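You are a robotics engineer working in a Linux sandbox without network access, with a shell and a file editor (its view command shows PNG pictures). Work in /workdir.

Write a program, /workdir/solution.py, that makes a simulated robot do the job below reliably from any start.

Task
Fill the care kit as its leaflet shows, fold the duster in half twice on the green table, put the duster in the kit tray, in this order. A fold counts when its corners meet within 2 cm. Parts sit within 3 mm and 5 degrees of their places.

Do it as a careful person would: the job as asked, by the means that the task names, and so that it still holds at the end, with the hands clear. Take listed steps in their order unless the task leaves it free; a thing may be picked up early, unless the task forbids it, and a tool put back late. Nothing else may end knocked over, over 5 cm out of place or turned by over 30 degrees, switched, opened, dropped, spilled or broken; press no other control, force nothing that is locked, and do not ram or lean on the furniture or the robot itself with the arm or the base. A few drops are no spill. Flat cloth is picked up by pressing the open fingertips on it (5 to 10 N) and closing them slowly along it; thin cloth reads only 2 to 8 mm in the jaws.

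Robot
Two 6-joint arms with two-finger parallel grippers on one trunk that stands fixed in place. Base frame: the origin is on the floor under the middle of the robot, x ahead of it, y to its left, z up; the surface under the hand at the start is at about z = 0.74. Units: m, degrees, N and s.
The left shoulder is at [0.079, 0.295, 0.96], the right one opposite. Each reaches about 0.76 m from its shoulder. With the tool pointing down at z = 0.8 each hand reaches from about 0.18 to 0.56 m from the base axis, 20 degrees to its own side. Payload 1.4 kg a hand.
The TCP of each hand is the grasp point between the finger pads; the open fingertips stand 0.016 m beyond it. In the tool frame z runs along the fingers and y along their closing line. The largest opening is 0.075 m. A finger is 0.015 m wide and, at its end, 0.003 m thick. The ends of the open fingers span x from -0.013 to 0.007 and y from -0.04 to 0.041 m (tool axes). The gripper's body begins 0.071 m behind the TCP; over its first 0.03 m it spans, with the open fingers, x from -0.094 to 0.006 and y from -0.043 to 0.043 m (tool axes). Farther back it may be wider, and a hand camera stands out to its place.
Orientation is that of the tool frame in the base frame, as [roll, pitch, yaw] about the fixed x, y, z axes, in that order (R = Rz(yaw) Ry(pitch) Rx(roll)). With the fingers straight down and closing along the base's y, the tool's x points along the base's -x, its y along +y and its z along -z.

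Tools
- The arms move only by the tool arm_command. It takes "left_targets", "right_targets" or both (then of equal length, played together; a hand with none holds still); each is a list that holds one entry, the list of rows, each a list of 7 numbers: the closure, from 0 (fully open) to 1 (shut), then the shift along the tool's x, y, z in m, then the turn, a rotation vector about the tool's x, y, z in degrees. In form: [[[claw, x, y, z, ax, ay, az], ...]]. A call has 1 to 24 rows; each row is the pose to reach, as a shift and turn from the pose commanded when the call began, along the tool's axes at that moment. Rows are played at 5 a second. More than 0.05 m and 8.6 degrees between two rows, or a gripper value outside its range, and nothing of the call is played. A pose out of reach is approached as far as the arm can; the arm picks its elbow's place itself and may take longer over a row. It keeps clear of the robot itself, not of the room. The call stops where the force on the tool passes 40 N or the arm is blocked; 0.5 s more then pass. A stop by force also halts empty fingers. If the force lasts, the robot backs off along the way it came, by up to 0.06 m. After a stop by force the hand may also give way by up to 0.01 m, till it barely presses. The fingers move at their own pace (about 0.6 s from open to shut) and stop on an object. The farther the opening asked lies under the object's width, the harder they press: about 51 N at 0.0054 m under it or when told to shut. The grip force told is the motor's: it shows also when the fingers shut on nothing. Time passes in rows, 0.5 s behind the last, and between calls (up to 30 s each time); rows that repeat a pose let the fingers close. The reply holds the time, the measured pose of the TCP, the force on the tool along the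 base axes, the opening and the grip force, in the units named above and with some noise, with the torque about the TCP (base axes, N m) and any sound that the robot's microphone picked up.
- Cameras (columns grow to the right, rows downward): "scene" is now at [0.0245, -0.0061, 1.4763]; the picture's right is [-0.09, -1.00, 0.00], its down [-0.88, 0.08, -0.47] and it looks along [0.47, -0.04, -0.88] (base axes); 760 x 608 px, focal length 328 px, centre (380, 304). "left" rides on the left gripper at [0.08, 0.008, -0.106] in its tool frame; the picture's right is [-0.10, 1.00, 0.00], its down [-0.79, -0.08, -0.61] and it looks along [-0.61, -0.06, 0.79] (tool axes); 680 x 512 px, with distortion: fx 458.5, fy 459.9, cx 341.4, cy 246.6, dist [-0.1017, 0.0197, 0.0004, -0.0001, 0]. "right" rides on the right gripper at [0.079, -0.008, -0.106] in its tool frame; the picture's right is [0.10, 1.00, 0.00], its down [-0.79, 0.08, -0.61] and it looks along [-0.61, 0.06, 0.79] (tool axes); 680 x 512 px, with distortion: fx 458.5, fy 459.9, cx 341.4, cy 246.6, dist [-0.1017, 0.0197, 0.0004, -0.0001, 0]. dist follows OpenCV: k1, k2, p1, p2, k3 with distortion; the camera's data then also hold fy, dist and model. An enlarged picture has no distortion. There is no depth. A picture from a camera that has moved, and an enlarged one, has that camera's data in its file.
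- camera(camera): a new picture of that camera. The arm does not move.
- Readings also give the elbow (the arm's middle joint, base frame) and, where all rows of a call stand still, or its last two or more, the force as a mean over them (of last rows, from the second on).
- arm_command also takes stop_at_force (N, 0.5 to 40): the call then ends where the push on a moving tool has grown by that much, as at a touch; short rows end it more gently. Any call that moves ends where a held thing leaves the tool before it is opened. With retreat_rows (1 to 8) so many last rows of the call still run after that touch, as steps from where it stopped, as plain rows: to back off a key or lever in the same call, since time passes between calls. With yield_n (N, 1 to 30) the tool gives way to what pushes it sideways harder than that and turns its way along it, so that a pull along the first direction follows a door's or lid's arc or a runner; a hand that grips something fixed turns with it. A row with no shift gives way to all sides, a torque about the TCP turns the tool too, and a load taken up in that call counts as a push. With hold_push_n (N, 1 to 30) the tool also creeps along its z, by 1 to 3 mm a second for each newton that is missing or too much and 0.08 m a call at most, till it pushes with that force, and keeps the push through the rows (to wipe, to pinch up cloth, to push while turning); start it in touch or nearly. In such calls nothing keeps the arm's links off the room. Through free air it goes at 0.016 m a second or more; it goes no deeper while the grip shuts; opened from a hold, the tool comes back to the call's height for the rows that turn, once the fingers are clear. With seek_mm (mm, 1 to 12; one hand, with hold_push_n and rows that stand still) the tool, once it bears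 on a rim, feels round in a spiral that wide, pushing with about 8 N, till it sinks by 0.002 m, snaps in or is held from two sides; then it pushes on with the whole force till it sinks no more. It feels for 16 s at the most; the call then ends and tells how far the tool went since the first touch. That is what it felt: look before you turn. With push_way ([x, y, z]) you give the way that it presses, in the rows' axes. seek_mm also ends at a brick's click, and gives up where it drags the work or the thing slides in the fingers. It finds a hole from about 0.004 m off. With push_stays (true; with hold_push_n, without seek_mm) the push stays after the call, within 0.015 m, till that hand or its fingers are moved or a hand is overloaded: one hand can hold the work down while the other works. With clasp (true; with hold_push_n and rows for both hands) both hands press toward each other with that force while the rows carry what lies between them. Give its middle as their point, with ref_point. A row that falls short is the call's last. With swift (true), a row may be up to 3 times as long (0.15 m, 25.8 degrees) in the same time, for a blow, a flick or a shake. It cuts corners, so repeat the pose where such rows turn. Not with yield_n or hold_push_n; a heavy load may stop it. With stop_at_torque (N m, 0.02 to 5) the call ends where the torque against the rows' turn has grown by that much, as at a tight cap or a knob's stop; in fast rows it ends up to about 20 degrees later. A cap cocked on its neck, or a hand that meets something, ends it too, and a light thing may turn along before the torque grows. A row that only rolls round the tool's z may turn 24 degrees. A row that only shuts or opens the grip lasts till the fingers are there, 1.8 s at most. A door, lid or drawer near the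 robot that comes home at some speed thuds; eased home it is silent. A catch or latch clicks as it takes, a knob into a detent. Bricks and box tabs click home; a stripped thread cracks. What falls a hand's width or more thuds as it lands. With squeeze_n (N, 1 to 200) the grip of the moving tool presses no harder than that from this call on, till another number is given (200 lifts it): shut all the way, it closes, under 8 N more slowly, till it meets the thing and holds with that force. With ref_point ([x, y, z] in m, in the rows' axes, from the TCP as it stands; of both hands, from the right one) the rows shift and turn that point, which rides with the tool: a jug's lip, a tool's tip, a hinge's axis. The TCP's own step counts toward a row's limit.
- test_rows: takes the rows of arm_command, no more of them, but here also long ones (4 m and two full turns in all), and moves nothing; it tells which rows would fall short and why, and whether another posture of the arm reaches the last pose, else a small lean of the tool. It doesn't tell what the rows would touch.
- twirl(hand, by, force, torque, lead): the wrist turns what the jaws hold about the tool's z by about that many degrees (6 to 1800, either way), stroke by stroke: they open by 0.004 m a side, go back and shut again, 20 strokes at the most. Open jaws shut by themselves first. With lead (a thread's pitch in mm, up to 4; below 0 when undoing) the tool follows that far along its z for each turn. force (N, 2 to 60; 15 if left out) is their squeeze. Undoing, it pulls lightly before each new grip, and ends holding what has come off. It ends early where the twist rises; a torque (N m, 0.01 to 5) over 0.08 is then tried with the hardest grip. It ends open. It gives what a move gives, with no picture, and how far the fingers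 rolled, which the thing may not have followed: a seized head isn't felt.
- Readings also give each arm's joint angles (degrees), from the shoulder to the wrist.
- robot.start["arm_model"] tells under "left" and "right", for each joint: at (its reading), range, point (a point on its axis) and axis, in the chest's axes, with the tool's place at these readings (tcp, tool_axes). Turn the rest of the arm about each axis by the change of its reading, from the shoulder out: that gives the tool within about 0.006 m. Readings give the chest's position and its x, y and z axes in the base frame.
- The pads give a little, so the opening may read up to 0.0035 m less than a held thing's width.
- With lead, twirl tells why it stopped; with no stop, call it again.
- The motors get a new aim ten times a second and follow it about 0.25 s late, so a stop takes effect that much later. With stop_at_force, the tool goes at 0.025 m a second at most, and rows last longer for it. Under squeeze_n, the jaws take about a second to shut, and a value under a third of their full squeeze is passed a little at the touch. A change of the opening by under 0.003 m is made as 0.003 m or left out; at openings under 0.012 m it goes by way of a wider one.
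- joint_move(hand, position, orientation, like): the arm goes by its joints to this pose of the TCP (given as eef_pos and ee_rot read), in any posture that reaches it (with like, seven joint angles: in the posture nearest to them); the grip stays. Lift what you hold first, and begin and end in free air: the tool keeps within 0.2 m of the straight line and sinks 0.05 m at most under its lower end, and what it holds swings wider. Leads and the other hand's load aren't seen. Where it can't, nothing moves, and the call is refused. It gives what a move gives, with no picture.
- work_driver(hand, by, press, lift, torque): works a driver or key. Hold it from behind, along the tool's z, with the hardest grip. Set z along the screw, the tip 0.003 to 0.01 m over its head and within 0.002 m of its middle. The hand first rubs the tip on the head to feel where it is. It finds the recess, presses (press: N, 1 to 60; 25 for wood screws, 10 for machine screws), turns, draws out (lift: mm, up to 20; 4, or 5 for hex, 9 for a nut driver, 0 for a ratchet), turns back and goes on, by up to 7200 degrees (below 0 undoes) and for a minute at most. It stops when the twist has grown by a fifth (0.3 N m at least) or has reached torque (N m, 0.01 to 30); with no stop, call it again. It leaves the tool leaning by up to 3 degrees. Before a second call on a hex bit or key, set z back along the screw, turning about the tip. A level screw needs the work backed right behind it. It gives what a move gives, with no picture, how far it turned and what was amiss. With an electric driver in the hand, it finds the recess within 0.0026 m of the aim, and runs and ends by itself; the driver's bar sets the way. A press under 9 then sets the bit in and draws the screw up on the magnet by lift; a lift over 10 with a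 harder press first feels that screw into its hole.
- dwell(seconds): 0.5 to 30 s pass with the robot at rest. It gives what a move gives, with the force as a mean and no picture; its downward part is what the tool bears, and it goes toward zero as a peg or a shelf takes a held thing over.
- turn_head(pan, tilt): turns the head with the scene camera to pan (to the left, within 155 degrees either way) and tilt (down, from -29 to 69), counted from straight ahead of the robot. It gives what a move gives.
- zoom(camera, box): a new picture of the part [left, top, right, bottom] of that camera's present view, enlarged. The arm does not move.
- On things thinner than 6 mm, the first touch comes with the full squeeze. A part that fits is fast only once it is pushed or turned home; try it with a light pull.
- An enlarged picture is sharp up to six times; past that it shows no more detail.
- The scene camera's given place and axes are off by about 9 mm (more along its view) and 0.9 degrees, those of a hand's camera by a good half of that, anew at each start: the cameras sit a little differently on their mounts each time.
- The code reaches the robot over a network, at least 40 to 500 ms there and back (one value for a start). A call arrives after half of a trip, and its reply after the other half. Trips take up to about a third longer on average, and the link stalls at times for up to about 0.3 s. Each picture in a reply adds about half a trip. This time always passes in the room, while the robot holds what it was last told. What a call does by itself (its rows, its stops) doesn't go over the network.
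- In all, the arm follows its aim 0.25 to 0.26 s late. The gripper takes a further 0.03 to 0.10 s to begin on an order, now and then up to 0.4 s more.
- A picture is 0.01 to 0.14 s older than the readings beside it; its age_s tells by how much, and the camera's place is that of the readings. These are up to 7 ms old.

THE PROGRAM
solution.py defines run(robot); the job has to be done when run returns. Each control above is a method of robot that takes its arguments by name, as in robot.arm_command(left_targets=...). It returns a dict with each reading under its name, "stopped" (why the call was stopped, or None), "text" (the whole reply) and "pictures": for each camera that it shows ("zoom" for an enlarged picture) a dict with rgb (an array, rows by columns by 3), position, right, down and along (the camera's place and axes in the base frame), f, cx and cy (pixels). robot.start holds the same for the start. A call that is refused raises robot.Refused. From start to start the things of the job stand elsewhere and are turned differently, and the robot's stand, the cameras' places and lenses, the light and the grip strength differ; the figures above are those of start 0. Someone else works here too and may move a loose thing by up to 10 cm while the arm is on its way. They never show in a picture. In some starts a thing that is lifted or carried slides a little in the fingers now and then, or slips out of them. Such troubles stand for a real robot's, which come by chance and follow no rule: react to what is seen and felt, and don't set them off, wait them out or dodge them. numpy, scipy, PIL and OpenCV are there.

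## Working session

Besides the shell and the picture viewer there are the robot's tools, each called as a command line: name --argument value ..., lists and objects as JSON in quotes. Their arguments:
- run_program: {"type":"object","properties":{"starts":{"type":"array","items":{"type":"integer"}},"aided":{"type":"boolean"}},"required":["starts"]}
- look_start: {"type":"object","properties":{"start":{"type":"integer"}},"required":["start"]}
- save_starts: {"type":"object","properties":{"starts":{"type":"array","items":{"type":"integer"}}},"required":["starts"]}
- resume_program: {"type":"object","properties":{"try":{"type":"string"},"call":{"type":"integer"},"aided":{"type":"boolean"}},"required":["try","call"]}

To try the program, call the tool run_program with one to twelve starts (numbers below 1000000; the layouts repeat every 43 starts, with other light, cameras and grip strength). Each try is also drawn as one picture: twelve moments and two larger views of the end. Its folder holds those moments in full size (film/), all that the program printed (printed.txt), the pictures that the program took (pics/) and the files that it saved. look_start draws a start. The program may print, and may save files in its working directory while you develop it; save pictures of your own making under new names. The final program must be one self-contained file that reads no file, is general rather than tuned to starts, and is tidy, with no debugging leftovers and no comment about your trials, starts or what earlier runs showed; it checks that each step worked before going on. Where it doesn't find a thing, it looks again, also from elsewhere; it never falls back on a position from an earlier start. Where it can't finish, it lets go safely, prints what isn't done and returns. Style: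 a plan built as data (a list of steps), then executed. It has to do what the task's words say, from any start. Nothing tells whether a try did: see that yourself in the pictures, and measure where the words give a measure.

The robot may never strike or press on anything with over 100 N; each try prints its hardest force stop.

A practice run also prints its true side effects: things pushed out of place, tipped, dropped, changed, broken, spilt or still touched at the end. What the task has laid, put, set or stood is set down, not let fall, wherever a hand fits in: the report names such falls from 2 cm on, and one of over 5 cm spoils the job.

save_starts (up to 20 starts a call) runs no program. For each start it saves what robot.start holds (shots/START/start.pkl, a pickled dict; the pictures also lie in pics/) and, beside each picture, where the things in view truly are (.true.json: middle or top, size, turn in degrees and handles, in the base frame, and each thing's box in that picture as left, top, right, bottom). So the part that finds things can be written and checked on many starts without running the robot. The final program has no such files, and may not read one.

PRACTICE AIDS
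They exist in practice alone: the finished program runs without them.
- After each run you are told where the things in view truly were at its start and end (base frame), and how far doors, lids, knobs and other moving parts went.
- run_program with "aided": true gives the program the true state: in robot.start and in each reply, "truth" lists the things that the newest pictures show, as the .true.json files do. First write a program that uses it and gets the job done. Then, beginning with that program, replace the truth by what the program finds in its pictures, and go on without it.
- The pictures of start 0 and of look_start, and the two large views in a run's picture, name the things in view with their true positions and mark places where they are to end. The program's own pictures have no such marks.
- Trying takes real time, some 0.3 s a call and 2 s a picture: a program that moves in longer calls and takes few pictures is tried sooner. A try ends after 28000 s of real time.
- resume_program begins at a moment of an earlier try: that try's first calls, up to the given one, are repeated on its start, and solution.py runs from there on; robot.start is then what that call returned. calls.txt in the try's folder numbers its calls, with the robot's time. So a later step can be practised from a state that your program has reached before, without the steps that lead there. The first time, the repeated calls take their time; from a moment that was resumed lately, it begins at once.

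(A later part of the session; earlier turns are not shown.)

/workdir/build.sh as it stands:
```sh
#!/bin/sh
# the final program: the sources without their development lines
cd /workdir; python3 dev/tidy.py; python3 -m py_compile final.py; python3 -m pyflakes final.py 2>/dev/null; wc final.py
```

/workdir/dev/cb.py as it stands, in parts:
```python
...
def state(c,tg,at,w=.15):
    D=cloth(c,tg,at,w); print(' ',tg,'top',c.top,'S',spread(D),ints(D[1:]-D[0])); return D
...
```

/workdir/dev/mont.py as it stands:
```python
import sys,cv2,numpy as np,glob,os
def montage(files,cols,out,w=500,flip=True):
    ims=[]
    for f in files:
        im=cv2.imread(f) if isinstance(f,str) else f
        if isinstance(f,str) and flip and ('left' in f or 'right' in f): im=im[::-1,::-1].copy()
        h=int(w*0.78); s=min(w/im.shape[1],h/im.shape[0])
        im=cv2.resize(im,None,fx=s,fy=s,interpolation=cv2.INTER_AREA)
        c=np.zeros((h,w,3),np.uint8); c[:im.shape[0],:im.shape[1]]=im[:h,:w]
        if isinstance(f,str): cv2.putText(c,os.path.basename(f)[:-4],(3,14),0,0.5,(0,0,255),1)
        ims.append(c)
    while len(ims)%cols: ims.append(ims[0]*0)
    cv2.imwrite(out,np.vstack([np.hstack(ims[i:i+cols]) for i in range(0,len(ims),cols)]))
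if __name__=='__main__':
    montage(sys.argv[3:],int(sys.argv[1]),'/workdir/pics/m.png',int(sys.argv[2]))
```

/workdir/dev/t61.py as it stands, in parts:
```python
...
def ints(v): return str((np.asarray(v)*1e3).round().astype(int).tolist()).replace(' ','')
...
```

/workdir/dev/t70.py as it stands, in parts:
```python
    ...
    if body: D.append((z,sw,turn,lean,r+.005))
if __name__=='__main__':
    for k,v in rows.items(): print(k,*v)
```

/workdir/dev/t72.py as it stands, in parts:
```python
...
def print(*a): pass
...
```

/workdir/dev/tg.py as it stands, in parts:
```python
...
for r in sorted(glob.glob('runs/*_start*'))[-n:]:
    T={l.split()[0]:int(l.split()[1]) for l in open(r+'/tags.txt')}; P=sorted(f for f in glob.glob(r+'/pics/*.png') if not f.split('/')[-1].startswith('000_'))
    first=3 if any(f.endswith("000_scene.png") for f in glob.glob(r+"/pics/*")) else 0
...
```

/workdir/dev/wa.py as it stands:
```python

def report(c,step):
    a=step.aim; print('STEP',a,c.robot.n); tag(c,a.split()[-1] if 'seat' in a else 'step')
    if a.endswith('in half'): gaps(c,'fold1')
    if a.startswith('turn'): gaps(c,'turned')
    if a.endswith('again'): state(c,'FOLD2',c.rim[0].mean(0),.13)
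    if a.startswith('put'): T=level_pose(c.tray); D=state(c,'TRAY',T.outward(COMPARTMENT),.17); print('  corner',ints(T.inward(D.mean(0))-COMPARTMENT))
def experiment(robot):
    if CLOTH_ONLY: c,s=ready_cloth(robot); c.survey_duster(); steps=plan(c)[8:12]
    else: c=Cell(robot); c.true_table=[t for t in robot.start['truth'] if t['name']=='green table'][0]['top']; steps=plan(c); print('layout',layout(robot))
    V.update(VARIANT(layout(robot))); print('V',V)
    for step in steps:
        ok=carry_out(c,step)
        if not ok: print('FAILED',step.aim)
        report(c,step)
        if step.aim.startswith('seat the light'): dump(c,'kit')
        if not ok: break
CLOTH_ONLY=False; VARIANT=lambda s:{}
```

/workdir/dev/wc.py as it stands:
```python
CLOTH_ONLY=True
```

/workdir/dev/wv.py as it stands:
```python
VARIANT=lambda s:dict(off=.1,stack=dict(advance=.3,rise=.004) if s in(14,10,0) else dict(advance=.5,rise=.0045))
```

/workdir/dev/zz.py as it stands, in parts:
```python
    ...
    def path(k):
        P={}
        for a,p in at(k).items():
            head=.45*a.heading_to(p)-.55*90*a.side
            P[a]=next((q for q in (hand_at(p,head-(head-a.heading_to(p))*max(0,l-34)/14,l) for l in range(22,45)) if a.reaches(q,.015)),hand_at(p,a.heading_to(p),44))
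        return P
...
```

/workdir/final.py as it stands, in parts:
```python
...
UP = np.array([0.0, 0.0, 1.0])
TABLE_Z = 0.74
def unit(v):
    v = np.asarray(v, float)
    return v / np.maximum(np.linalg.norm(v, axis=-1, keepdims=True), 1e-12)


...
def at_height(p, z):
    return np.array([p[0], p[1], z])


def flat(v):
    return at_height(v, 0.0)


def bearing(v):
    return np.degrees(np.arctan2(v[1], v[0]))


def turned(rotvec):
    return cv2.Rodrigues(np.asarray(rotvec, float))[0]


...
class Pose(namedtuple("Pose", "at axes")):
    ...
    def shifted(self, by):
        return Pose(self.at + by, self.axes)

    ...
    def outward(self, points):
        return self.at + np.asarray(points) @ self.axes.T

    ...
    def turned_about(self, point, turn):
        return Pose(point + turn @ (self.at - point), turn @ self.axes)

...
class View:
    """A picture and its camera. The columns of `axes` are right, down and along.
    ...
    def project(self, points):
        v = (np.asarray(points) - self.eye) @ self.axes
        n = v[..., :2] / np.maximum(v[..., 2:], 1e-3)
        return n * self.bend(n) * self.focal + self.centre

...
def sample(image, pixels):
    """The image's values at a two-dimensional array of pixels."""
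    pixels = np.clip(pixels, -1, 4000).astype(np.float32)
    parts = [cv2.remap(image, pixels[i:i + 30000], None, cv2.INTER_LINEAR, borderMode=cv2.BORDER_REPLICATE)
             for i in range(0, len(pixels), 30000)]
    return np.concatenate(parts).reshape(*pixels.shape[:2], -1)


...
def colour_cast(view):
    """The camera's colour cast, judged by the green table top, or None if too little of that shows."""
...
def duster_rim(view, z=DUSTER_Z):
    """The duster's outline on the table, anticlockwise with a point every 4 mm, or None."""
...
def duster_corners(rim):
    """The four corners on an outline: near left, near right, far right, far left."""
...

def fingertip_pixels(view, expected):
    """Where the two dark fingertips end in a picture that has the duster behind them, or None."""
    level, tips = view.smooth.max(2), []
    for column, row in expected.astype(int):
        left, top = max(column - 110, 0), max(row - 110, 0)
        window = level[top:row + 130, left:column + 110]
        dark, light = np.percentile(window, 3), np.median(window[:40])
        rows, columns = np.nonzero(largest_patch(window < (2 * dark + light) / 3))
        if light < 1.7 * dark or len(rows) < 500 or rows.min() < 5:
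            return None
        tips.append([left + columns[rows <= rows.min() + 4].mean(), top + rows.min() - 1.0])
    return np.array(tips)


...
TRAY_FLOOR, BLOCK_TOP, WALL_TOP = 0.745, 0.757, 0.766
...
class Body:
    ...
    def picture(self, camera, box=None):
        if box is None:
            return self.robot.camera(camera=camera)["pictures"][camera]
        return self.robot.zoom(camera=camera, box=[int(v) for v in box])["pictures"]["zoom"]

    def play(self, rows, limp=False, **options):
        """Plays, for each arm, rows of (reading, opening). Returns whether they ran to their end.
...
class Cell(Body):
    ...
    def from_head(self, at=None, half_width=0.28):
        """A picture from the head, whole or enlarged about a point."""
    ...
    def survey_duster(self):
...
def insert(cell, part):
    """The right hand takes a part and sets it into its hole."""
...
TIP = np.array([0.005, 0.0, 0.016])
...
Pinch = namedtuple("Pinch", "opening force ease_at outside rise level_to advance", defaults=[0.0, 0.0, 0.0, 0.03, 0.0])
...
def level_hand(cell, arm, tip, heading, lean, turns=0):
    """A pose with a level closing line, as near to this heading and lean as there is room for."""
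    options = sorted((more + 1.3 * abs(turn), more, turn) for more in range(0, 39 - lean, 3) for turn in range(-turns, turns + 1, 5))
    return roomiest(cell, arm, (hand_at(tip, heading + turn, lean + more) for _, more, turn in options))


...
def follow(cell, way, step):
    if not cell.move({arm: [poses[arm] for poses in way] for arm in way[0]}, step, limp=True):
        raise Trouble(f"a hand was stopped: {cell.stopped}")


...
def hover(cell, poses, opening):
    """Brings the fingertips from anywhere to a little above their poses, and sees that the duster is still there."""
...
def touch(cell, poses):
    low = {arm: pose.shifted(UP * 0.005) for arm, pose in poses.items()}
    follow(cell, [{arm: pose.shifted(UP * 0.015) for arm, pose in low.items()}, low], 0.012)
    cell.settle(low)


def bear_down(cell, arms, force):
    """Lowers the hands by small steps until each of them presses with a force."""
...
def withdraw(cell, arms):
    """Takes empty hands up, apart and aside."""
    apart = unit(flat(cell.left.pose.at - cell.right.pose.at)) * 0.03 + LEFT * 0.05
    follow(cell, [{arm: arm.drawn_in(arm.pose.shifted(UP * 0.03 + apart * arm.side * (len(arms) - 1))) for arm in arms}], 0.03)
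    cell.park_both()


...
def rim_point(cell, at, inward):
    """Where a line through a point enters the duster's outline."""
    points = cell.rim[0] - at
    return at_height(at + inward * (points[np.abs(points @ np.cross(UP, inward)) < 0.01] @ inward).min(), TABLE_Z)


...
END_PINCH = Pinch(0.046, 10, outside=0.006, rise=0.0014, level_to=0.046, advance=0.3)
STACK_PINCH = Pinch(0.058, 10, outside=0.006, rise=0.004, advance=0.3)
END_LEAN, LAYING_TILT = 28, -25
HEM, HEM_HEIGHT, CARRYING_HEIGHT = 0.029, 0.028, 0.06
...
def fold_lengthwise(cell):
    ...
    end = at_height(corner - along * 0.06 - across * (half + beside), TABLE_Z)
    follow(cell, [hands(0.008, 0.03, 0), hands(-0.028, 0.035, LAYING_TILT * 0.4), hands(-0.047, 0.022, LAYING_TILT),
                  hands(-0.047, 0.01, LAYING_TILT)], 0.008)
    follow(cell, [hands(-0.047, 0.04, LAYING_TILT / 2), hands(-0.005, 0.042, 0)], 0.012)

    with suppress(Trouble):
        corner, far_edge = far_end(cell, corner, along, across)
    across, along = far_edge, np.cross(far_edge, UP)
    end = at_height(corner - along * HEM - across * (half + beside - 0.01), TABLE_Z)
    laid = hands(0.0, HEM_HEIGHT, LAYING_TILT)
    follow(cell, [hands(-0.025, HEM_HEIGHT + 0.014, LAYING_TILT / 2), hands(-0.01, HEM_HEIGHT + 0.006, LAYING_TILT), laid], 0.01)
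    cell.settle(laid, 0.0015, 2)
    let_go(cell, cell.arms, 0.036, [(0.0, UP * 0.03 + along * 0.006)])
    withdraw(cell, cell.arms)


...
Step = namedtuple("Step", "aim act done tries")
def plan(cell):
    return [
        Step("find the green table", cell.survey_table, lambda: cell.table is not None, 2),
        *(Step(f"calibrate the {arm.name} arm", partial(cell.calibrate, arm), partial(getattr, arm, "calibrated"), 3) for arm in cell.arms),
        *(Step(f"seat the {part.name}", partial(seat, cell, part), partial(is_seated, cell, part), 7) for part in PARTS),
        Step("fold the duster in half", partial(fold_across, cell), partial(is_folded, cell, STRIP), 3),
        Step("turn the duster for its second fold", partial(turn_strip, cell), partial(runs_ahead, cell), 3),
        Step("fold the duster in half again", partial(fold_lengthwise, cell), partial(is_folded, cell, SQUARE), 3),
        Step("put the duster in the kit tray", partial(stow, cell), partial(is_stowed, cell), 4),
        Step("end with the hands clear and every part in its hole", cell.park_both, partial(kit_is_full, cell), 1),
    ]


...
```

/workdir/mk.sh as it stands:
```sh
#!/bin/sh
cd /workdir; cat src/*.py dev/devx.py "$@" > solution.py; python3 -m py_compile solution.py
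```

View /workdir/pics/m.png

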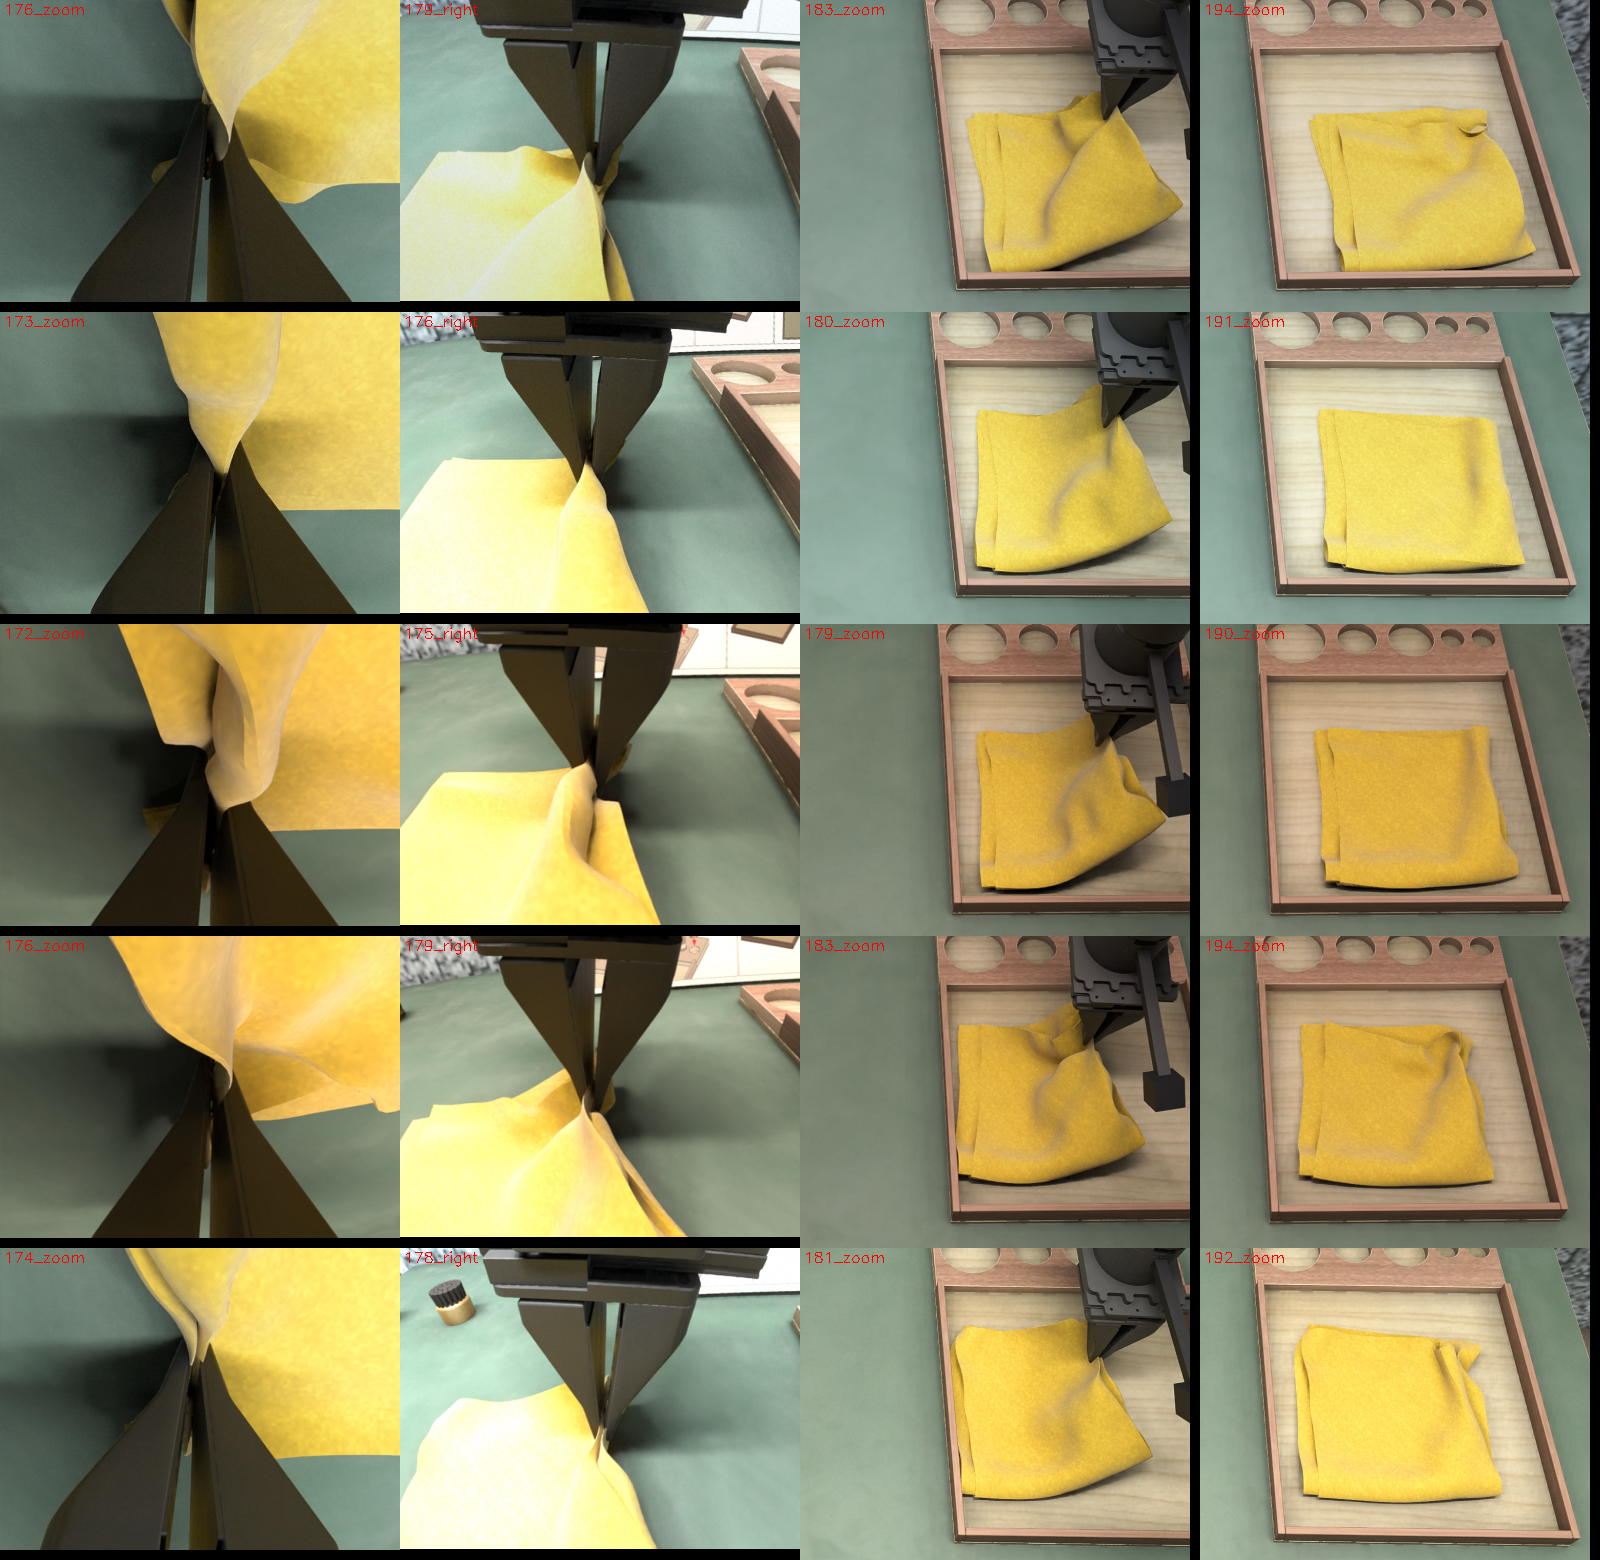

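```bash
cd /workdir && for f in runs/1{09,12,18,2[2-4]}_*/log.txt; do echo "$(echo $f | cut -d/ -f2) $(grep -h '^V ' $f | tail -1 | tr -d " '{}" | cut -c1-45) | $(grep -h 'FOLD2 top' $f | tail -1 | cut -d' ' -f6-) | $(grep -h 'TRAY top' $f | tail -1| cut -d' ' -f5-)"; done; cat dev/devx.py | cut -c1-200
```

```text
109_start0  | S 9.1 [[2,-4,-6],[7,-3,-5],[2,-7,-2]] | 41 S 7.3 [[-2,5,-5],[3,3,-5],[-1,-1,-3]]
109_start10  | S 9.7 [[4,-5,-4],[7,-6,-3],[5,-7,-1]] | 44 S 24.2 [[-11,21,-5],[-7,18,-5],[-4,3,-3]]
109_start14  | S 13.5 [[6,3,-5],[11,3,-4],[5,-9,-3]] | 37 S 15.3 [[4,12,-5],[8,10,-5],[2,-3,-3]]
109_start22  | S 11.0 [[4,-1,-9],[7,-1,-8],[7,-6,-6]] | 38 S 12.4 [[4,7,-9],[7,5,-9],[4,-2,-6]]
109_start28  | S 10.0 [[4,-6,-3],[6,-7,-3],[6,-8,1]] | 38 S 8.6 [[-1,6,-3],[2,3,-3],[3,-1,0]]
109_start9  | S 11.4 [[4,0,-3],[8,-1,-3],[8,-8,-1]] | 37 S 15.1 [[-7,13,-3],[-3,10,-3],[-1,2,-1]]
112_start102  | S 14.8 [[1,-13,-7],[4,-7,-7],[6,-8,-5]] | 40 S 8.1 [[-4,-1,-7],[-3,4,-6],[0,1,-5]]
112_start113  | S 22.0 [[17,-12,-7],[18,-10,-6],[-1,-17,-5]] | 35 S 32.3 [[5,16,-9],[16,-4,-9],[-4,-15,-7]]
112_start128  |  | 
112_start87  | S 10.9 [[1,-9,-6],[4,-7,-5],[6,-5,-3]] | 45 S 18.5 [[-11,14,-5],[-5,7,-5],[-3,4,-2]]
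112_start91  | S 13.3 [[0,-13,-3],[2,-13,-2],[3,-11,0]] | 42 S 25.8 [[-20,16,-3],[-11,4,-2],[-6,-1,-1]]
112_start97  | S 9.6 [[1,-7,-3],[5,-8,-2],[5,-8,-1]] | 29 S 8.4 [[-5,6,-3],[-1,4,-3],[-2,0,-2]]
118_start0 Voff:0.125 | S 13.6 [[7,-11,-3],[10,-9,-2],[5,-7,1]] | 38 S 21.7 [[4,8,-3],[8,-5,-3],[0,-13,1]]
118_start10 Voff:0.11 | S 11.0 [[6,-7,-3],[9,-6,-2],[5,-5,-2]] | 40 S 18.1 [[0,9,-3],[8,-3,-3],[2,-9,-2]]
118_start14 Voff:0.11 | S 14.9 [[0,4,-7],[5,3,-7],[7,-9,-5]] | 52 S 29.4 [[-1,15,-4],[3,12,-4],[3,-14,-1]]
118_start22 Voff:0.125 | S 8.6 [[1,-7,-4],[4,-7,-3],[3,-5,-2]] | 32 S 5.9 [[-5,1,-3],[-2,0,-2],[-3,-2,-1]]
118_start28 Voff:0.11 | S 17.8 [[9,-10,-8],[13,-10,-7],[9,-6,-4]] | 35 S 13.7 [[4,-9,-6],[9,-9,-5],[4,-11,-2]]
118_start9 Voff:0.125 | S 8.8 [[4,-4,-3],[8,-3,-2],[6,-4,-1]] | 41 S 8.5 [[-2,7,-3],[3,4,-3],[0,-1,-1]]
122_start0 V | S 12.4 [[4,-6,-5],[8,-8,-5],[6,-7,-3]] | 29 S 19.6 [[-4,19,-3],[0,10,-3],[1,4,-1]]
122_start10 V | S 14.6 [[8,-10,-3],[12,-8,-2],[7,-4,-2]] | 47 S 6.9 [[-2,5,-4],[4,4,-4],[1,3,-2]]
122_start14 V | S 10.2 [[2,-5,-5],[8,-5,-4],[5,-7,-3]] | 35 S 20.3 [[-11,16,-6],[-4,14,-6],[-5,4,-4]]
122_start22 V | S 9.4 [[3,-7,-3],[6,-7,-2],[5,-4,-2]] | 37 S 7.9 [[-2,7,-3],[2,3,-3],[1,1,-1]]
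122_start28 V | S 42.6 [[19,-38,-3],[3,-15,-3],[14,-11,3]] | 32 S 35.2 [[12,-33,-2],[5,-15,-2],[17,-13,2]]
122_start9 V | S 6.7 [[1,-1,-3],[5,-1,-2],[3,-6,0]] | 32 S 10.6 [[-4,9,-4],[1,7,-4],[-1,0,-2]]
123_start0 Voff:0.1,stack:force:16 | S 14.4 [[8,-11,-3],[11,-9,-2],[9,-7,-2]] | 36 S 9.5 [[0,9,-3],[3,7,-3],[0,4,-2]]
123_start10 Voff:0.1,stack:force:16 | S 15.0 [[8,-10,-2],[12,-9,-1],[8,-4,1]] | 43 S 27.5 [[-4,27,-3],[1,22,-3],[-2,9,-1]]
123_start14 Voff:0.1,stack:force:16 | S 9.5 [[2,-3,-4],[7,-5,-4],[1,-6,-2]] | 38 S 16.0 [[-4,15,-4],[1,13,-4],[-6,7,-3]]
123_start22 Voff:0.1,stack:force:10 | S 11.6 [[4,-9,-3],[7,-9,-2],[5,-6,-1]] | 43 S 12.4 [[-5,11,-3],[-2,10,-3],[-5,8,-1]]
123_start28 Voff:0.1,stack:force:10 | S 11.8 [[3,-11,-3],[5,-10,-2],[4,-8,-1]] | 38 S 7.5 [[-2,6,-4],[0,6,-3],[-3,2,-1]]
123_start9 Voff:0.1,stack:force:10 | S 12.4 [[4,-7,-3],[9,-8,-3],[6,-5,2]] | 39 S 14.9 [[-4,13,-6],[1,11,-6],[-4,9,-4]]
124_start0 Voff:0.1,stack:advance:0.3,rise:0.004 | S 13.0 [[5,-10,-6],[8,-9,-5],[6,-6,-4]] | 41 S 9.8 [[0,9,-4],[4,5,-4],[0,1,-2]]
124_start10 Voff:0.1,stack:advance:0.3,rise:0.004 | S 16.3 [[8,-13,-2],[11,-12,-1],[5,-5,0]] | 34 S 6.4 [[1,5,-3],[3,5,-2],[-3,3,-1]]
124_start14 Voff:0.1,stack:advance:0.3,rise:0.004 | S 14.0 [[6,-6,-5],[11,-7,-5],[5,-6,-2]] | 39 S 17.3 [[-2,14,-10],[4,9,-10],[-1,3,-8]]
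124_start22 Voff:0.1,stack:advance:0.5,rise:0.0045 | S 16.0 [[9,4,-12],[10,6,-11],[1,3,-3]] | 31 S 12.7 [[8,-4,-5],[10,-6,-5],[0,-1,0]]
124_start28 Voff:0.1,stack:advance:0.5,rise:0.0045 | S 11.8 [[3,-9,-4],[7,-9,-3],[4,-7,1]] | 34 S 9.0 [[-4,7,-4],[0,8,-3],[-3,4,-1]]
124_start9 Voff:0.1,stack:advance:0.5,rise:0.0045 | S 10.0 [[2,-6,-4],[6,-7,-4],[4,-5,-2]] | 45 S 24.8 [[-2,23,-9],[2,22,-9],[-1,18,-7]]

import pickle, time
np.set_printoptions(precision=3,suppress=True,linewidth=170)
LAY={0: [0.423, 0.032, 0.535, -0.02], 1: [0.499, -0.004, 0.585, -0.07], 2: [0.413, 0.119, 0.535, 0.08], 3: [0.499, 0.02, 0.585, -0.02], 4: [0.439, 0.134, 0.535, 0.08], 5: [0.474, 0.029, 0.585, -0.02],
def layout(robot):
    T=robot.start['truth']; k=[t for t in T if t['name']=='duster'][0]['centre'][:2]+[t for t in T if t['name']=='green table'][0]['top'][:2]
    return min(LAY,key=lambda s:norm(np.subtract(LAY[s],k)))
def to_map(c,P):
    t=c.true_table; return (np.array(P,float)-[t[0],t[1],0])@about_z(np.degrees(c.table[2])).T+[c.table[0],c.table[1],0]
def setup(robot,arms=(0,1)):
    c=Cell(robot); c.true_table=[t for t in robot.start['truth'] if t['name']=='green table'][0]['top']
    c.survey_table(); c.survey_duster()
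    for i in arms: c.calibrate(c.arms[i])
    return c
def shot(c,at,w=0.25):
    half=np.array([1,.8])*w*1000*c.head.pixels_per_mm(at); m=c.head.project(at)
    return c.robot.zoom(camera='scene',box=[int(v) for v in np.r_[m-half,m+half]])['truth']
def cloth(c,tag,at=None,w=.25):
    T=shot(c,c.rim[0].mean(0) if at is None else at,w); t=[t for t in T if t['name']=='duster'][0]; C=to_map(c,t['own_corners'])
    open('tags.txt','a').write(f"{tag.replace(' ','_')} {c.robot.pics}\n")
    print(tag,(C*1e3-[0,0,740]).round().astype(int).tolist(),'top',t['top_z'],'open',t['lies_open']); return C
def mm(v): return (np.asarray(v)*1e3).round(1).tolist()
import builtins, traceback
_log=open('log.txt','w')
def print(*a): builtins.print(*a,file=_log,flush=True)
class Proxy:
    def __init__(s,r): s.r=r; s.start=r.start; s.Refused=r.Refused; s.f=open('replies.txt','w'); s.n=0; s.pics=0
    def __getattr__(s,name):
        def call(**k):
            r=getattr(s.r,name)(**k); s.n+=1; s.pics+=name in('camera','zoom')
            if name in('camera','zoom'): s.truth=r.get('truth',[])
            s.f.write(f"#{s.n} {name} { {a:(len(b[0]) if 'targets' in a else b) for a,b in k.items()} }\n")
            if name not in('camera','zoom'): s.f.write(r['text']+'\n')
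            s.f.flush(); return r
        return call
def run(robot):
    t0=time.time()
    try: experiment(Proxy(robot))
    except Exception: print(traceback.format_exc()[-600:])
    print('real',round(time.time()-t0))
def dump(c,name):
    c.call('dwell',seconds=.5); print('DUMP',name,c.robot.n)
    slim=lambda v:{k:x for k,x in v.__dict__.items() if k not in('rgb','smooth','tones')}
    pickle.dump(dict(arms=[(a.bias,a.doubt,a.opening) for a in c.arms],head=slim(c.head),rest={k:v for k,v in c.__dict__.items() if k not in('robot','left','right','arms','head','parts','seated','load
def restore(robot,path):
    S=pickle.load(open(path,'rb')); c=Cell(robot); c.__dict__.update(S['rest']); c.head=object.__new__(View); c.head.__dict__.update(S['head'])
    for a,(b,d,o) in zip(c.arms,S['arms']): a.bias,a.doubt,a.opening,a.calibrated=b,d,o,True
    c.seated={p for p in PARTS if p.name in S.get('seated',[])}; c.parts={p:standing(hole_floor(c.tray,p)) for p in c.seated}
    return c
def next_job():
    import json; Q=json.load(open('/workdir/dev/queue.json')); json.dump(Q[1:],open('/workdir/dev/queue.json','w')); print('JOB',Q[0]); return Q[0]
def cached(robot,s,run='033',name='fold2'):
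    c=restore(robot,f'/workdir/runs/{run}_start{s}/{name}.pkl'); c.left.opening=c.right.opening=WIDEST
    c.park(c.left); c.park(c.right); c.call('turn_head',pan=0,tilt=HEAD_TILT); return c
```

```bash
cd /workdir && cat dev/lib.py | cut -c1-200 | head -40; cat > dev/mg.py <<'E'
import sys,glob,re,json,os
sys.path.insert(0,'/workdir')
from final import *
def load(p):
    d=json.load(open(p[:-4]+'.json')); d['rgb']=cv2.imread(p)[...,::-1]; return d
def tagged(d,t):
    idx=dict(l.split()[:2] for l in open(d+'/tags.txt')); P=sorted(f for f in os.listdir(d+'/pics') if f.endswith('.png'))
    return d+'/pics/'+P[int(idx[t])+2] if t in idx else None
def cast_of(d):
    P=sorted(glob.glob(d+'/pics/*_scene.png')); return colour_cast(View(load(P[-1])))
def margin(view,rim,show=None):
    corners=duster_corners(rim); along=unit(flat(corners[3]-corners[0])); inward=np.cross(along,UP)
    back=np.arange(0.008,0.05,0.001); depth=np.arange(-0.005,0.045,0.0005)
    P=rim[0]-corners[3]; near=np.abs(P@inward)<0.03
    edge=np.array([(P[near&(np.abs(P@along+b)<0.004)]@inward).min() for b in back])
    line=np.polyval(np.polyfit(back,edge,1),back)
    level=view.tones[...,0]*0+np.log(view.rgb.sum(2)+20).astype(np.float32)
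    best=[]
    for slope in np.linspace(-.2,.2,17):
        spots=corners[3]-back[:,None,None]*along+(line[:,None]+depth+slope*(back[:,None]-0.02))[...,None]*inward
        img=sample(level,view.project(spots))[...,0]
        if slope==0: pic=sample(view.rgb,view.project(spots))
        g=ndimage.gaussian_filter1d(img,1,axis=1)
        dip=np.minimum(np.roll(g,4,1),np.roll(g,-4,1))-g
        best.append(np.percentile(ndimage.uniform_filter1d(dip,5,axis=0),35,axis=0))
    best=np.max(best,0); 
    return depth,best,pic
if __name__=='__main__':
  tiles=[]
  for d in sorted(sum((glob.glob(f'/workdir/runs/{r}_*') for r in sys.argv[1:]),[])):
    if not os.path.exists(d+'/tags.txt'): continue
    p=tagged(d,'TRAY')
    if not p: continue
    T=json.loads(re.findall(r'TRAY top \d+ S [\d.]+ (.*)',open(d+'/log.txt').read())[-1])
    v=View(load(p),cast_of(d)); rim=duster_rim(v,TRAY_FLOOR+.002)
    depth,r,pic=margin(v,rim)
    pk=[(round(depth[i]*1e3,1),round(float(r[i])*1e3)) for i in range(14,len(r)-5) if r[i]==r[max(0,i-3):i+4].max() and r[i]>.004]
    print(os.path.basename(d),'true',[t[1] for t in T],pk)
    t=cv2.resize(pic[...,::-1].astype(np.uint8),(300,252)); cv2.putText(t,os.path.basename(d),(100,14),0,.5,(0,0,255),1); tiles.append(t)
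  while len(tiles)%6: tiles.append(tiles[0]*0)
  cv2.imwrite('/workdir/pics/m.png',cv2.resize(np.vstack([np.hstack(tiles[i:i+6]) for i in range(0,len(tiles),6)]),None,fx=.8,fy=.8))
E
python3 dev/mg.py 109 112 118 123 124 2>&1 | sed 's/np.float64//g'
```

```text
import glob, json, pickle, sys, os, time
for f in sorted(glob.glob('/workdir/src/*.py')): exec(compile(open(f).read(),f,'exec'))
np.set_printoptions(precision=4,suppress=True,linewidth=170)
sys.path.insert(0,'/workdir/dev')
from mont import montage
def load(f,cast=(0,0)):
    p=json.load(open(f[:-4]+'.json')); p['rgb']=cv2.imread(f)[:,:,::-1].copy(); return View(p,cast)
def rundir(s,run): return f'/workdir/runs/{run}_start{s}/'
def files(s,run): return sorted(glob.glob(rundir(s,run)+'pics/*.png'))[3:]
def truth0(s):
    return json.load(open(f'/workdir/shots/{s%43}/pics/000_scene.true.json'))['things']
def draw(view,P=None,col=(255,0,0),im=None,px=None):
    if im is None: im=np.ascontiguousarray(view.rgb[:,:,::-1].astype(np.uint8))
    for u in (view.project(P) if px is None else px):
        if abs(u).max()<5000: cv2.circle(im,tuple(np.round(u).astype(int)),1,col,-1)
    return im
SURV=[(s,'010') for s in [1,2,5,11,13,16,20,27,31,36,39,42]]+[(s,'011') for s in [3,7,14,22,25,37]]

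def scene_views(s,run,n=5):
    F=files(s,run)[:n]; cast=colour_cast(load(F[0])); return [load(f,cast) for f in F]
def gray(m): return cv2.cvtColor((m*255).astype(np.uint8),8)
109_start0 true [5, 3, -1] [((2.5), 29), ((8.0), 61)]
109_start10 true [21, 18, 3] [((2.0), 9), ((12.5), 8), ((20.0), 34)]
109_start14 true [12, 10, -3] [((2.0), 31), ((13.5), 23)]
109_start22 true [7, 5, -2] [((8.5), 96)]
109_start28 true [6, 3, -1] [((5.5), 7), ((12.0), 36)]
109_start9 true [13, 10, 2] [((2.0), 17), ((16.0), 48)]
112_start102 true [-1, 4, 1] [((7.0), 61)]
112_start113 true [16, -4, -15] [((15.5), 95), ((29.0), 255)]
112_start87 true [14, 7, 4] [((6.5), 53), ((9.5), 41), ((20.0), 104)]
112_start91 true [16, 4, -1] [((11.0), 21), ((14.5), 6), ((21.0), 55)]
112_start97 true [6, 4, 0] [((3.5), 42)]
118_start0 true [8, -5, -13] [((11.0), 29)]
118_start10 true [9, -3, -9] [((8.0), 51)]
118_start14 true [15, 12, -14] [((19.5), 11)]
118_start22 true [1, 0, -2] [((3.0), 7), ((5.0), 5)]
118_start28 true [-9, -9, -11] []
118_start9 true [7, 4, -1] [((6.0), 18)]
123_start0 true [9, 7, 4] [((2.5), 25), ((12.5), 53)]
123_start10 true [27, 22, 9] [((4.5), 29), ((15.0), 18), ((24.5), 80)]
123_start14 true [15, 13, 7] [((6.5), 14), ((15.5), 29)]
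123_start22 true [11, 10, 8] [((2.0), 19), ((14.0), 68)]
123_start28 true [6, 6, 2] [((8.5), 92)]
123_start9 true [13, 11, 9] [((2.0), 29), ((13.5), 58)]
124_start0 true [9, 5, 1] [((11.0), 62)]
124_start10 true [5, 5, 3] [((8.0), 45)]
124_start14 true [14, 9, 3] [((4.0), 8), ((15.5), 135), ((18.5), 10)]
124_start22 true [-4, -6, -1] []
124_start28 true [7, 8, 4] [((10.0), 92)]
124_start9 true [23, 22, 18] [((20.5), 50)]
```

View /workdir/pics/m.png

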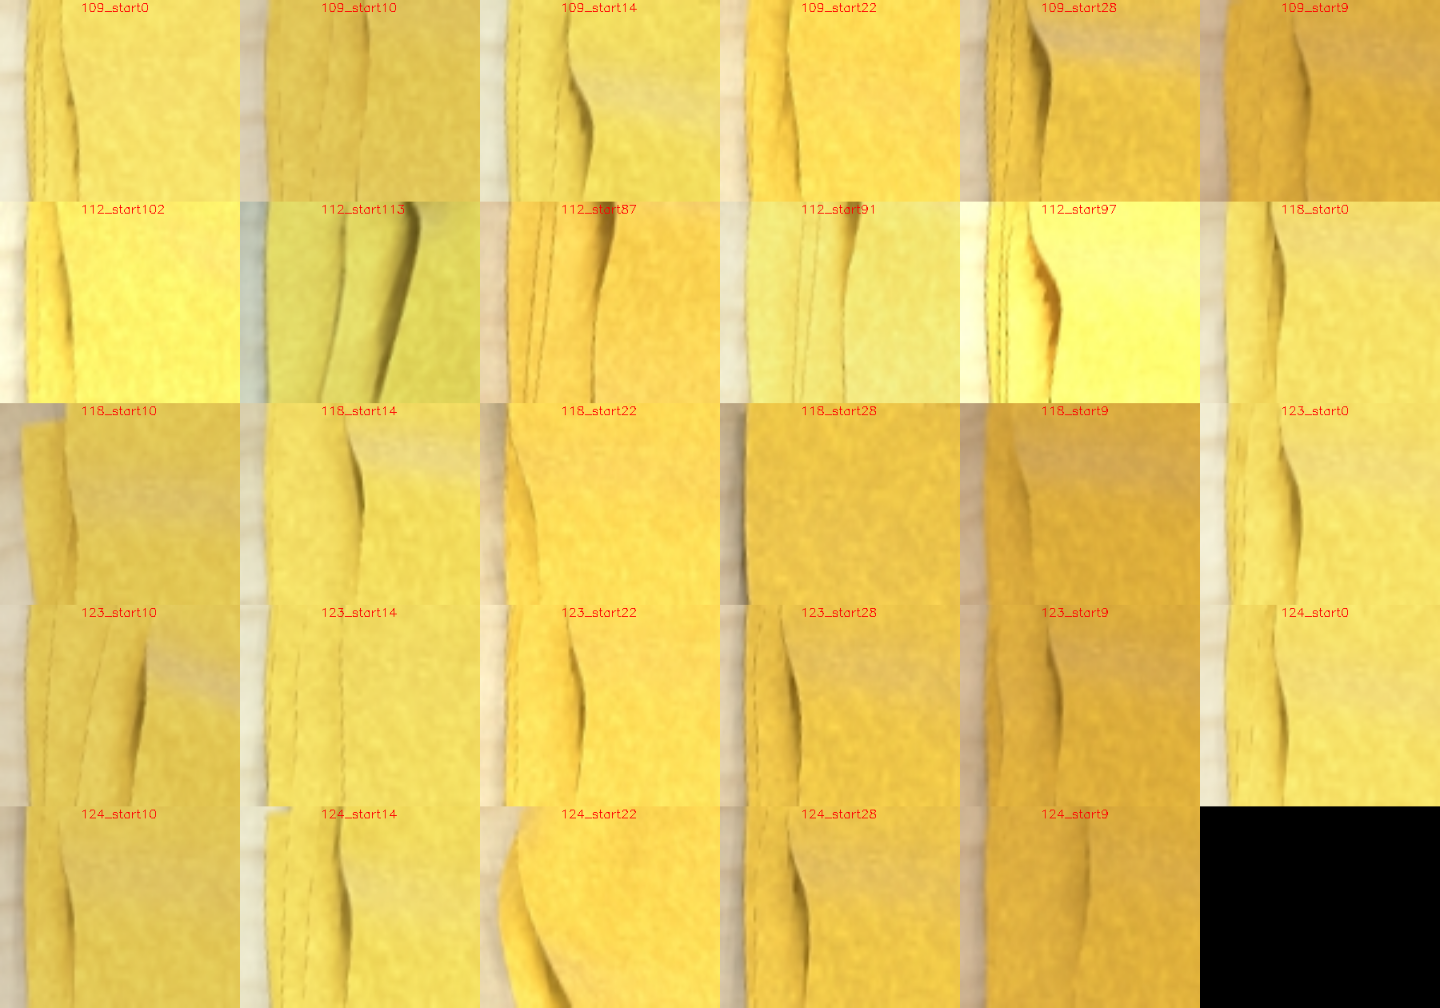

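```bash
cd /workdir && python3 - <<'E'
p='src/j_fold.py'
s=open(p).read()
s=s.replace("STACK_PINCH = Pinch(0.058, 10, outside=0.006, rise=0.004, advance=0.3)","STACK_PINCH = Pinch(0.058, 10, outside=0.006, rise=0.0035)")
s=s.replace("""    end = at_height(corner - along * HEM - across * (half + beside - 0.01), TABLE_Z)
""","""    end = at_height(corner - along * HEM - across * (half + beside - 0.01), TABLE_Z)
    end = end + across * (V.get('pre', .01) - .01) #D
""")
s=s.rstrip('\n')+'''


def open_margin(cell):
    """At the duster's open corner: a point of its left side, the way inward, and how far in the top sheet begins."""
    corners = duster_corners(cell.rim)
    along = unit(flat(corners[3] - corners[0]))
    inward = np.cross(along, UP)
    near, far = (rim_point(cell, corners[3] - along * back, inward) for back in (0.045, 0.012))
    edge = at_height(0.75 * far + 0.25 * near, corners[3][2])
    return edge, inward, darkest_line(cell.from_head(edge, 0.17), edge, unit(near - far), inward)


def corners_meet(cell):
    cell.survey_duster()
    margin = open_margin(cell)[2]
    print('   margin', mm(margin)) #D
    return margin < V.get('ok', .016) #D
    return margin < 0.016


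def even_out(cell):
    """Pins the lower layers with one finger where they stand out, and draws the top sheet toward it with the other."""
    arm, (edge, inward, margin) = cell.right, open_margin(cell)
    opening, last = margin + 0.008, 0.014
    opening, last = margin + V.get('more', .008), V.get('more', .008) + .005 #D
    tip = at_height(edge + inward * (0.005 + opening / 2), TRAY_FLOOR + 0.002)
    tip = tip + np.cross(inward, UP) * V.get('back', 0) #D
    pose = level_hand(cell, arm, tip, bearing(inward) + 90, 4)
    pose = pose.turned_about(tip, turned(np.cross(inward, UP) * 0.001 / opening))
    hover(cell, {arm: pose}, opening)
    touch(cell, {arm: pose})
    bear_down(cell, [arm], V.get('force', 6)) #D
    k = len(V.setdefault('e', [])); V['e'].append(1); cell.picture('right', (150, 100, 530, 386)); tag(cell, f'pinned{k}') #D
    openings = np.linspace(opening, last, max(2, int((opening - last) / 0.0032) + 1))[1:]
    cell.play({arm: [(arm.reading.shifted(inward * (width - opening) / 2), width) for width in np.r_[openings, last]]}, limp=True)
    cell.picture('right', (150, 100, 530, 386)); tag(cell, f'drawn{k}'); state(cell, f'drawnS{k}', edge + inward * .08, .17); print('   tip', ints(arm.pose.outward(TIP) - tip), mm(arm.width), round(arm.force[2])) #D
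    follow(cell, [{arm: arm.pose.shifted(UP * 0.035)}], 0.008)
    withdraw(cell, [arm])
    state(cell, f'even{k}', edge + inward * .08, .17) #D
'''
open(p,'w').write(s)
p='src/d_things.py'
s=open(p).read()
s=s.replace('''def fingertip_pixels(view, expected):''','''def darkest_line(view, start, along, inward):
    """How far inward of a point the clearest thin shadow runs on cloth, or 0 if there is none."""
    steps, depths = np.arange(-0.012, 0.03, 0.001)[:, None, None], np.arange(0.0, 0.045, 0.0005)
    level, strength = np.log(view.rgb.sum(2) + 20), np.zeros(len(depths))
    for slope in np.linspace(-0.2, 0.2, 17):
        strip = sample(level, view.project(start + steps * (along + slope * inward) + depths[:, None] * inward))[..., 0]
        strip = ndimage.gaussian_filter(strip, 1)
        dips = np.minimum(strip[:, 8:], strip[:, :-8]) - strip[:, 4:-4]
        strength[4:-4] = np.maximum(strength[4:-4], np.percentile(dips, 35, axis=0))
    peaks = (strength == ndimage.maximum_filter1d(strength, 7)) & (strength > max(0.009, 0.4 * strength[8:].max()))
    return depths[peaks].max(initial=0.0)


def fingertip_pixels(view, expected):''')
open(p,'w').write(s)
p='src/k_plan.py'
s=open(p).read()
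s=s.replace('''        Step("end with the hands''','''        Step("even out the duster's corners", partial(even_out, cell), partial(corners_meet, cell), 2),
        Step("end with the hands''')
open(p,'w').write(s)
E
sed -i 's/\[8:12\]/[8:13]/' dev/wa.py
cat > dev/mg.py <<'E'
import sys,glob,re,json,os
sys.path.insert(0,'/workdir')
from final import *
def load(p):
    d=json.load(open(p[:-4]+'.json')); d['rgb']=cv2.imread(p)[...,::-1]; return d
def tagged(d,t):
    idx=dict(l.split()[:2] for l in open(d+'/tags.txt')); P=sorted(f for f in os.listdir(d+'/pics') if f.endswith('.png'))
    return d+'/pics/'+P[int(idx[t])+2] if t in idx else None
def cast_of(d):
    P=sorted(glob.glob(d+'/pics/*_scene.png')); return colour_cast(View(load(P[-1])))
for d in sorted(sum((glob.glob(f'/workdir/runs/{r}_*') for r in sys.argv[1:]),[])):
    if not os.path.exists(d+'/tags.txt'): continue
    p=tagged(d,'TRAY')
    if not p: continue
    T=json.loads(re.findall(r'TRAY top \d+ S [\d.]+ (.*)',open(d+'/log.txt').read())[-1])
    v=View(load(p),cast_of(d)); c=SimpleNamespace(rim=duster_rim(v),from_head=lambda *a:v)
    print(os.path.basename(d),max(0,*[t[1] for t in T]),round(open_margin(c)[2]*1e3,1),end=' | ')
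E
./build.sh; python3 dev/mg.py 109 112 118 122 123 124; grep -n "def tag" -A3 dev/*.py | head -5
```

```text
 1874 11216 92171 final.py
109_start0 5 8.0 | 109_start10 21 20.5 | 109_start14 12 12.0 | 109_start22 7 8.5 | 109_start28 6 12.0 | 109_start9 13 16.5 | 112_start102 4 6.5 | 112_start113 16 29.0 | 112_start87 14 20.0 | 112_start91 16 20.0 | 112_start97 6 14.5 | 118_start0 8 11.0 | 118_start10 9 8.5 | 118_start14 15 19.5 | 118_start22 1 0.0 | 118_start28 0 0.0 | 118_start9 7 6.5 | 122_start0 19 22.5 | 122_start10 5 6.5 | 122_start14 16 17.5 | 122_start22 7 9.0 | 122_start28 0 0.0 | 122_start9 9 10.5 | 123_start0 9 13.5 | 123_start10 27 24.5 | 123_start14 15 15.5 | 123_start22 11 14.0 | 123_start28 6 9.0 | 123_start9 13 14.0 | 124_start0 9 10.0 | 124_start10 5 8.5 | 124_start14 14 15.5 | 124_start22 0 0.0 | 124_start28 8 10.5 | 124_start9 23 20.5 | dev/ka.py:16:def tag(c,t): open('tags.txt','a').write(f"{t} {c.robot.pics}\n")
dev/ka.py-17-def topple(c,part,turn):
dev/ka.py-18-    c.survey_kit(part); arm=c.left
dev/ka.py-19-    load=pick_up(c,arm,part,best_grasp(c,arm,c.parts[part],part,opening_for(part,.011),[g for g in upright_grasps(part) if g.tips==max(part.tips)]))
--
```

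```bash
cd /workdir && echo "VARIANT=lambda s:dict(pre=.003,ok=.009,force={0:4,10:4,14:7,22:7,28:10,9:10}[s])" > dev/wv.py && ./mk.sh dev/ka.py dev/cb.py dev/wa.py dev/wc.py dev/wv.py
```

```text
(no output)
```

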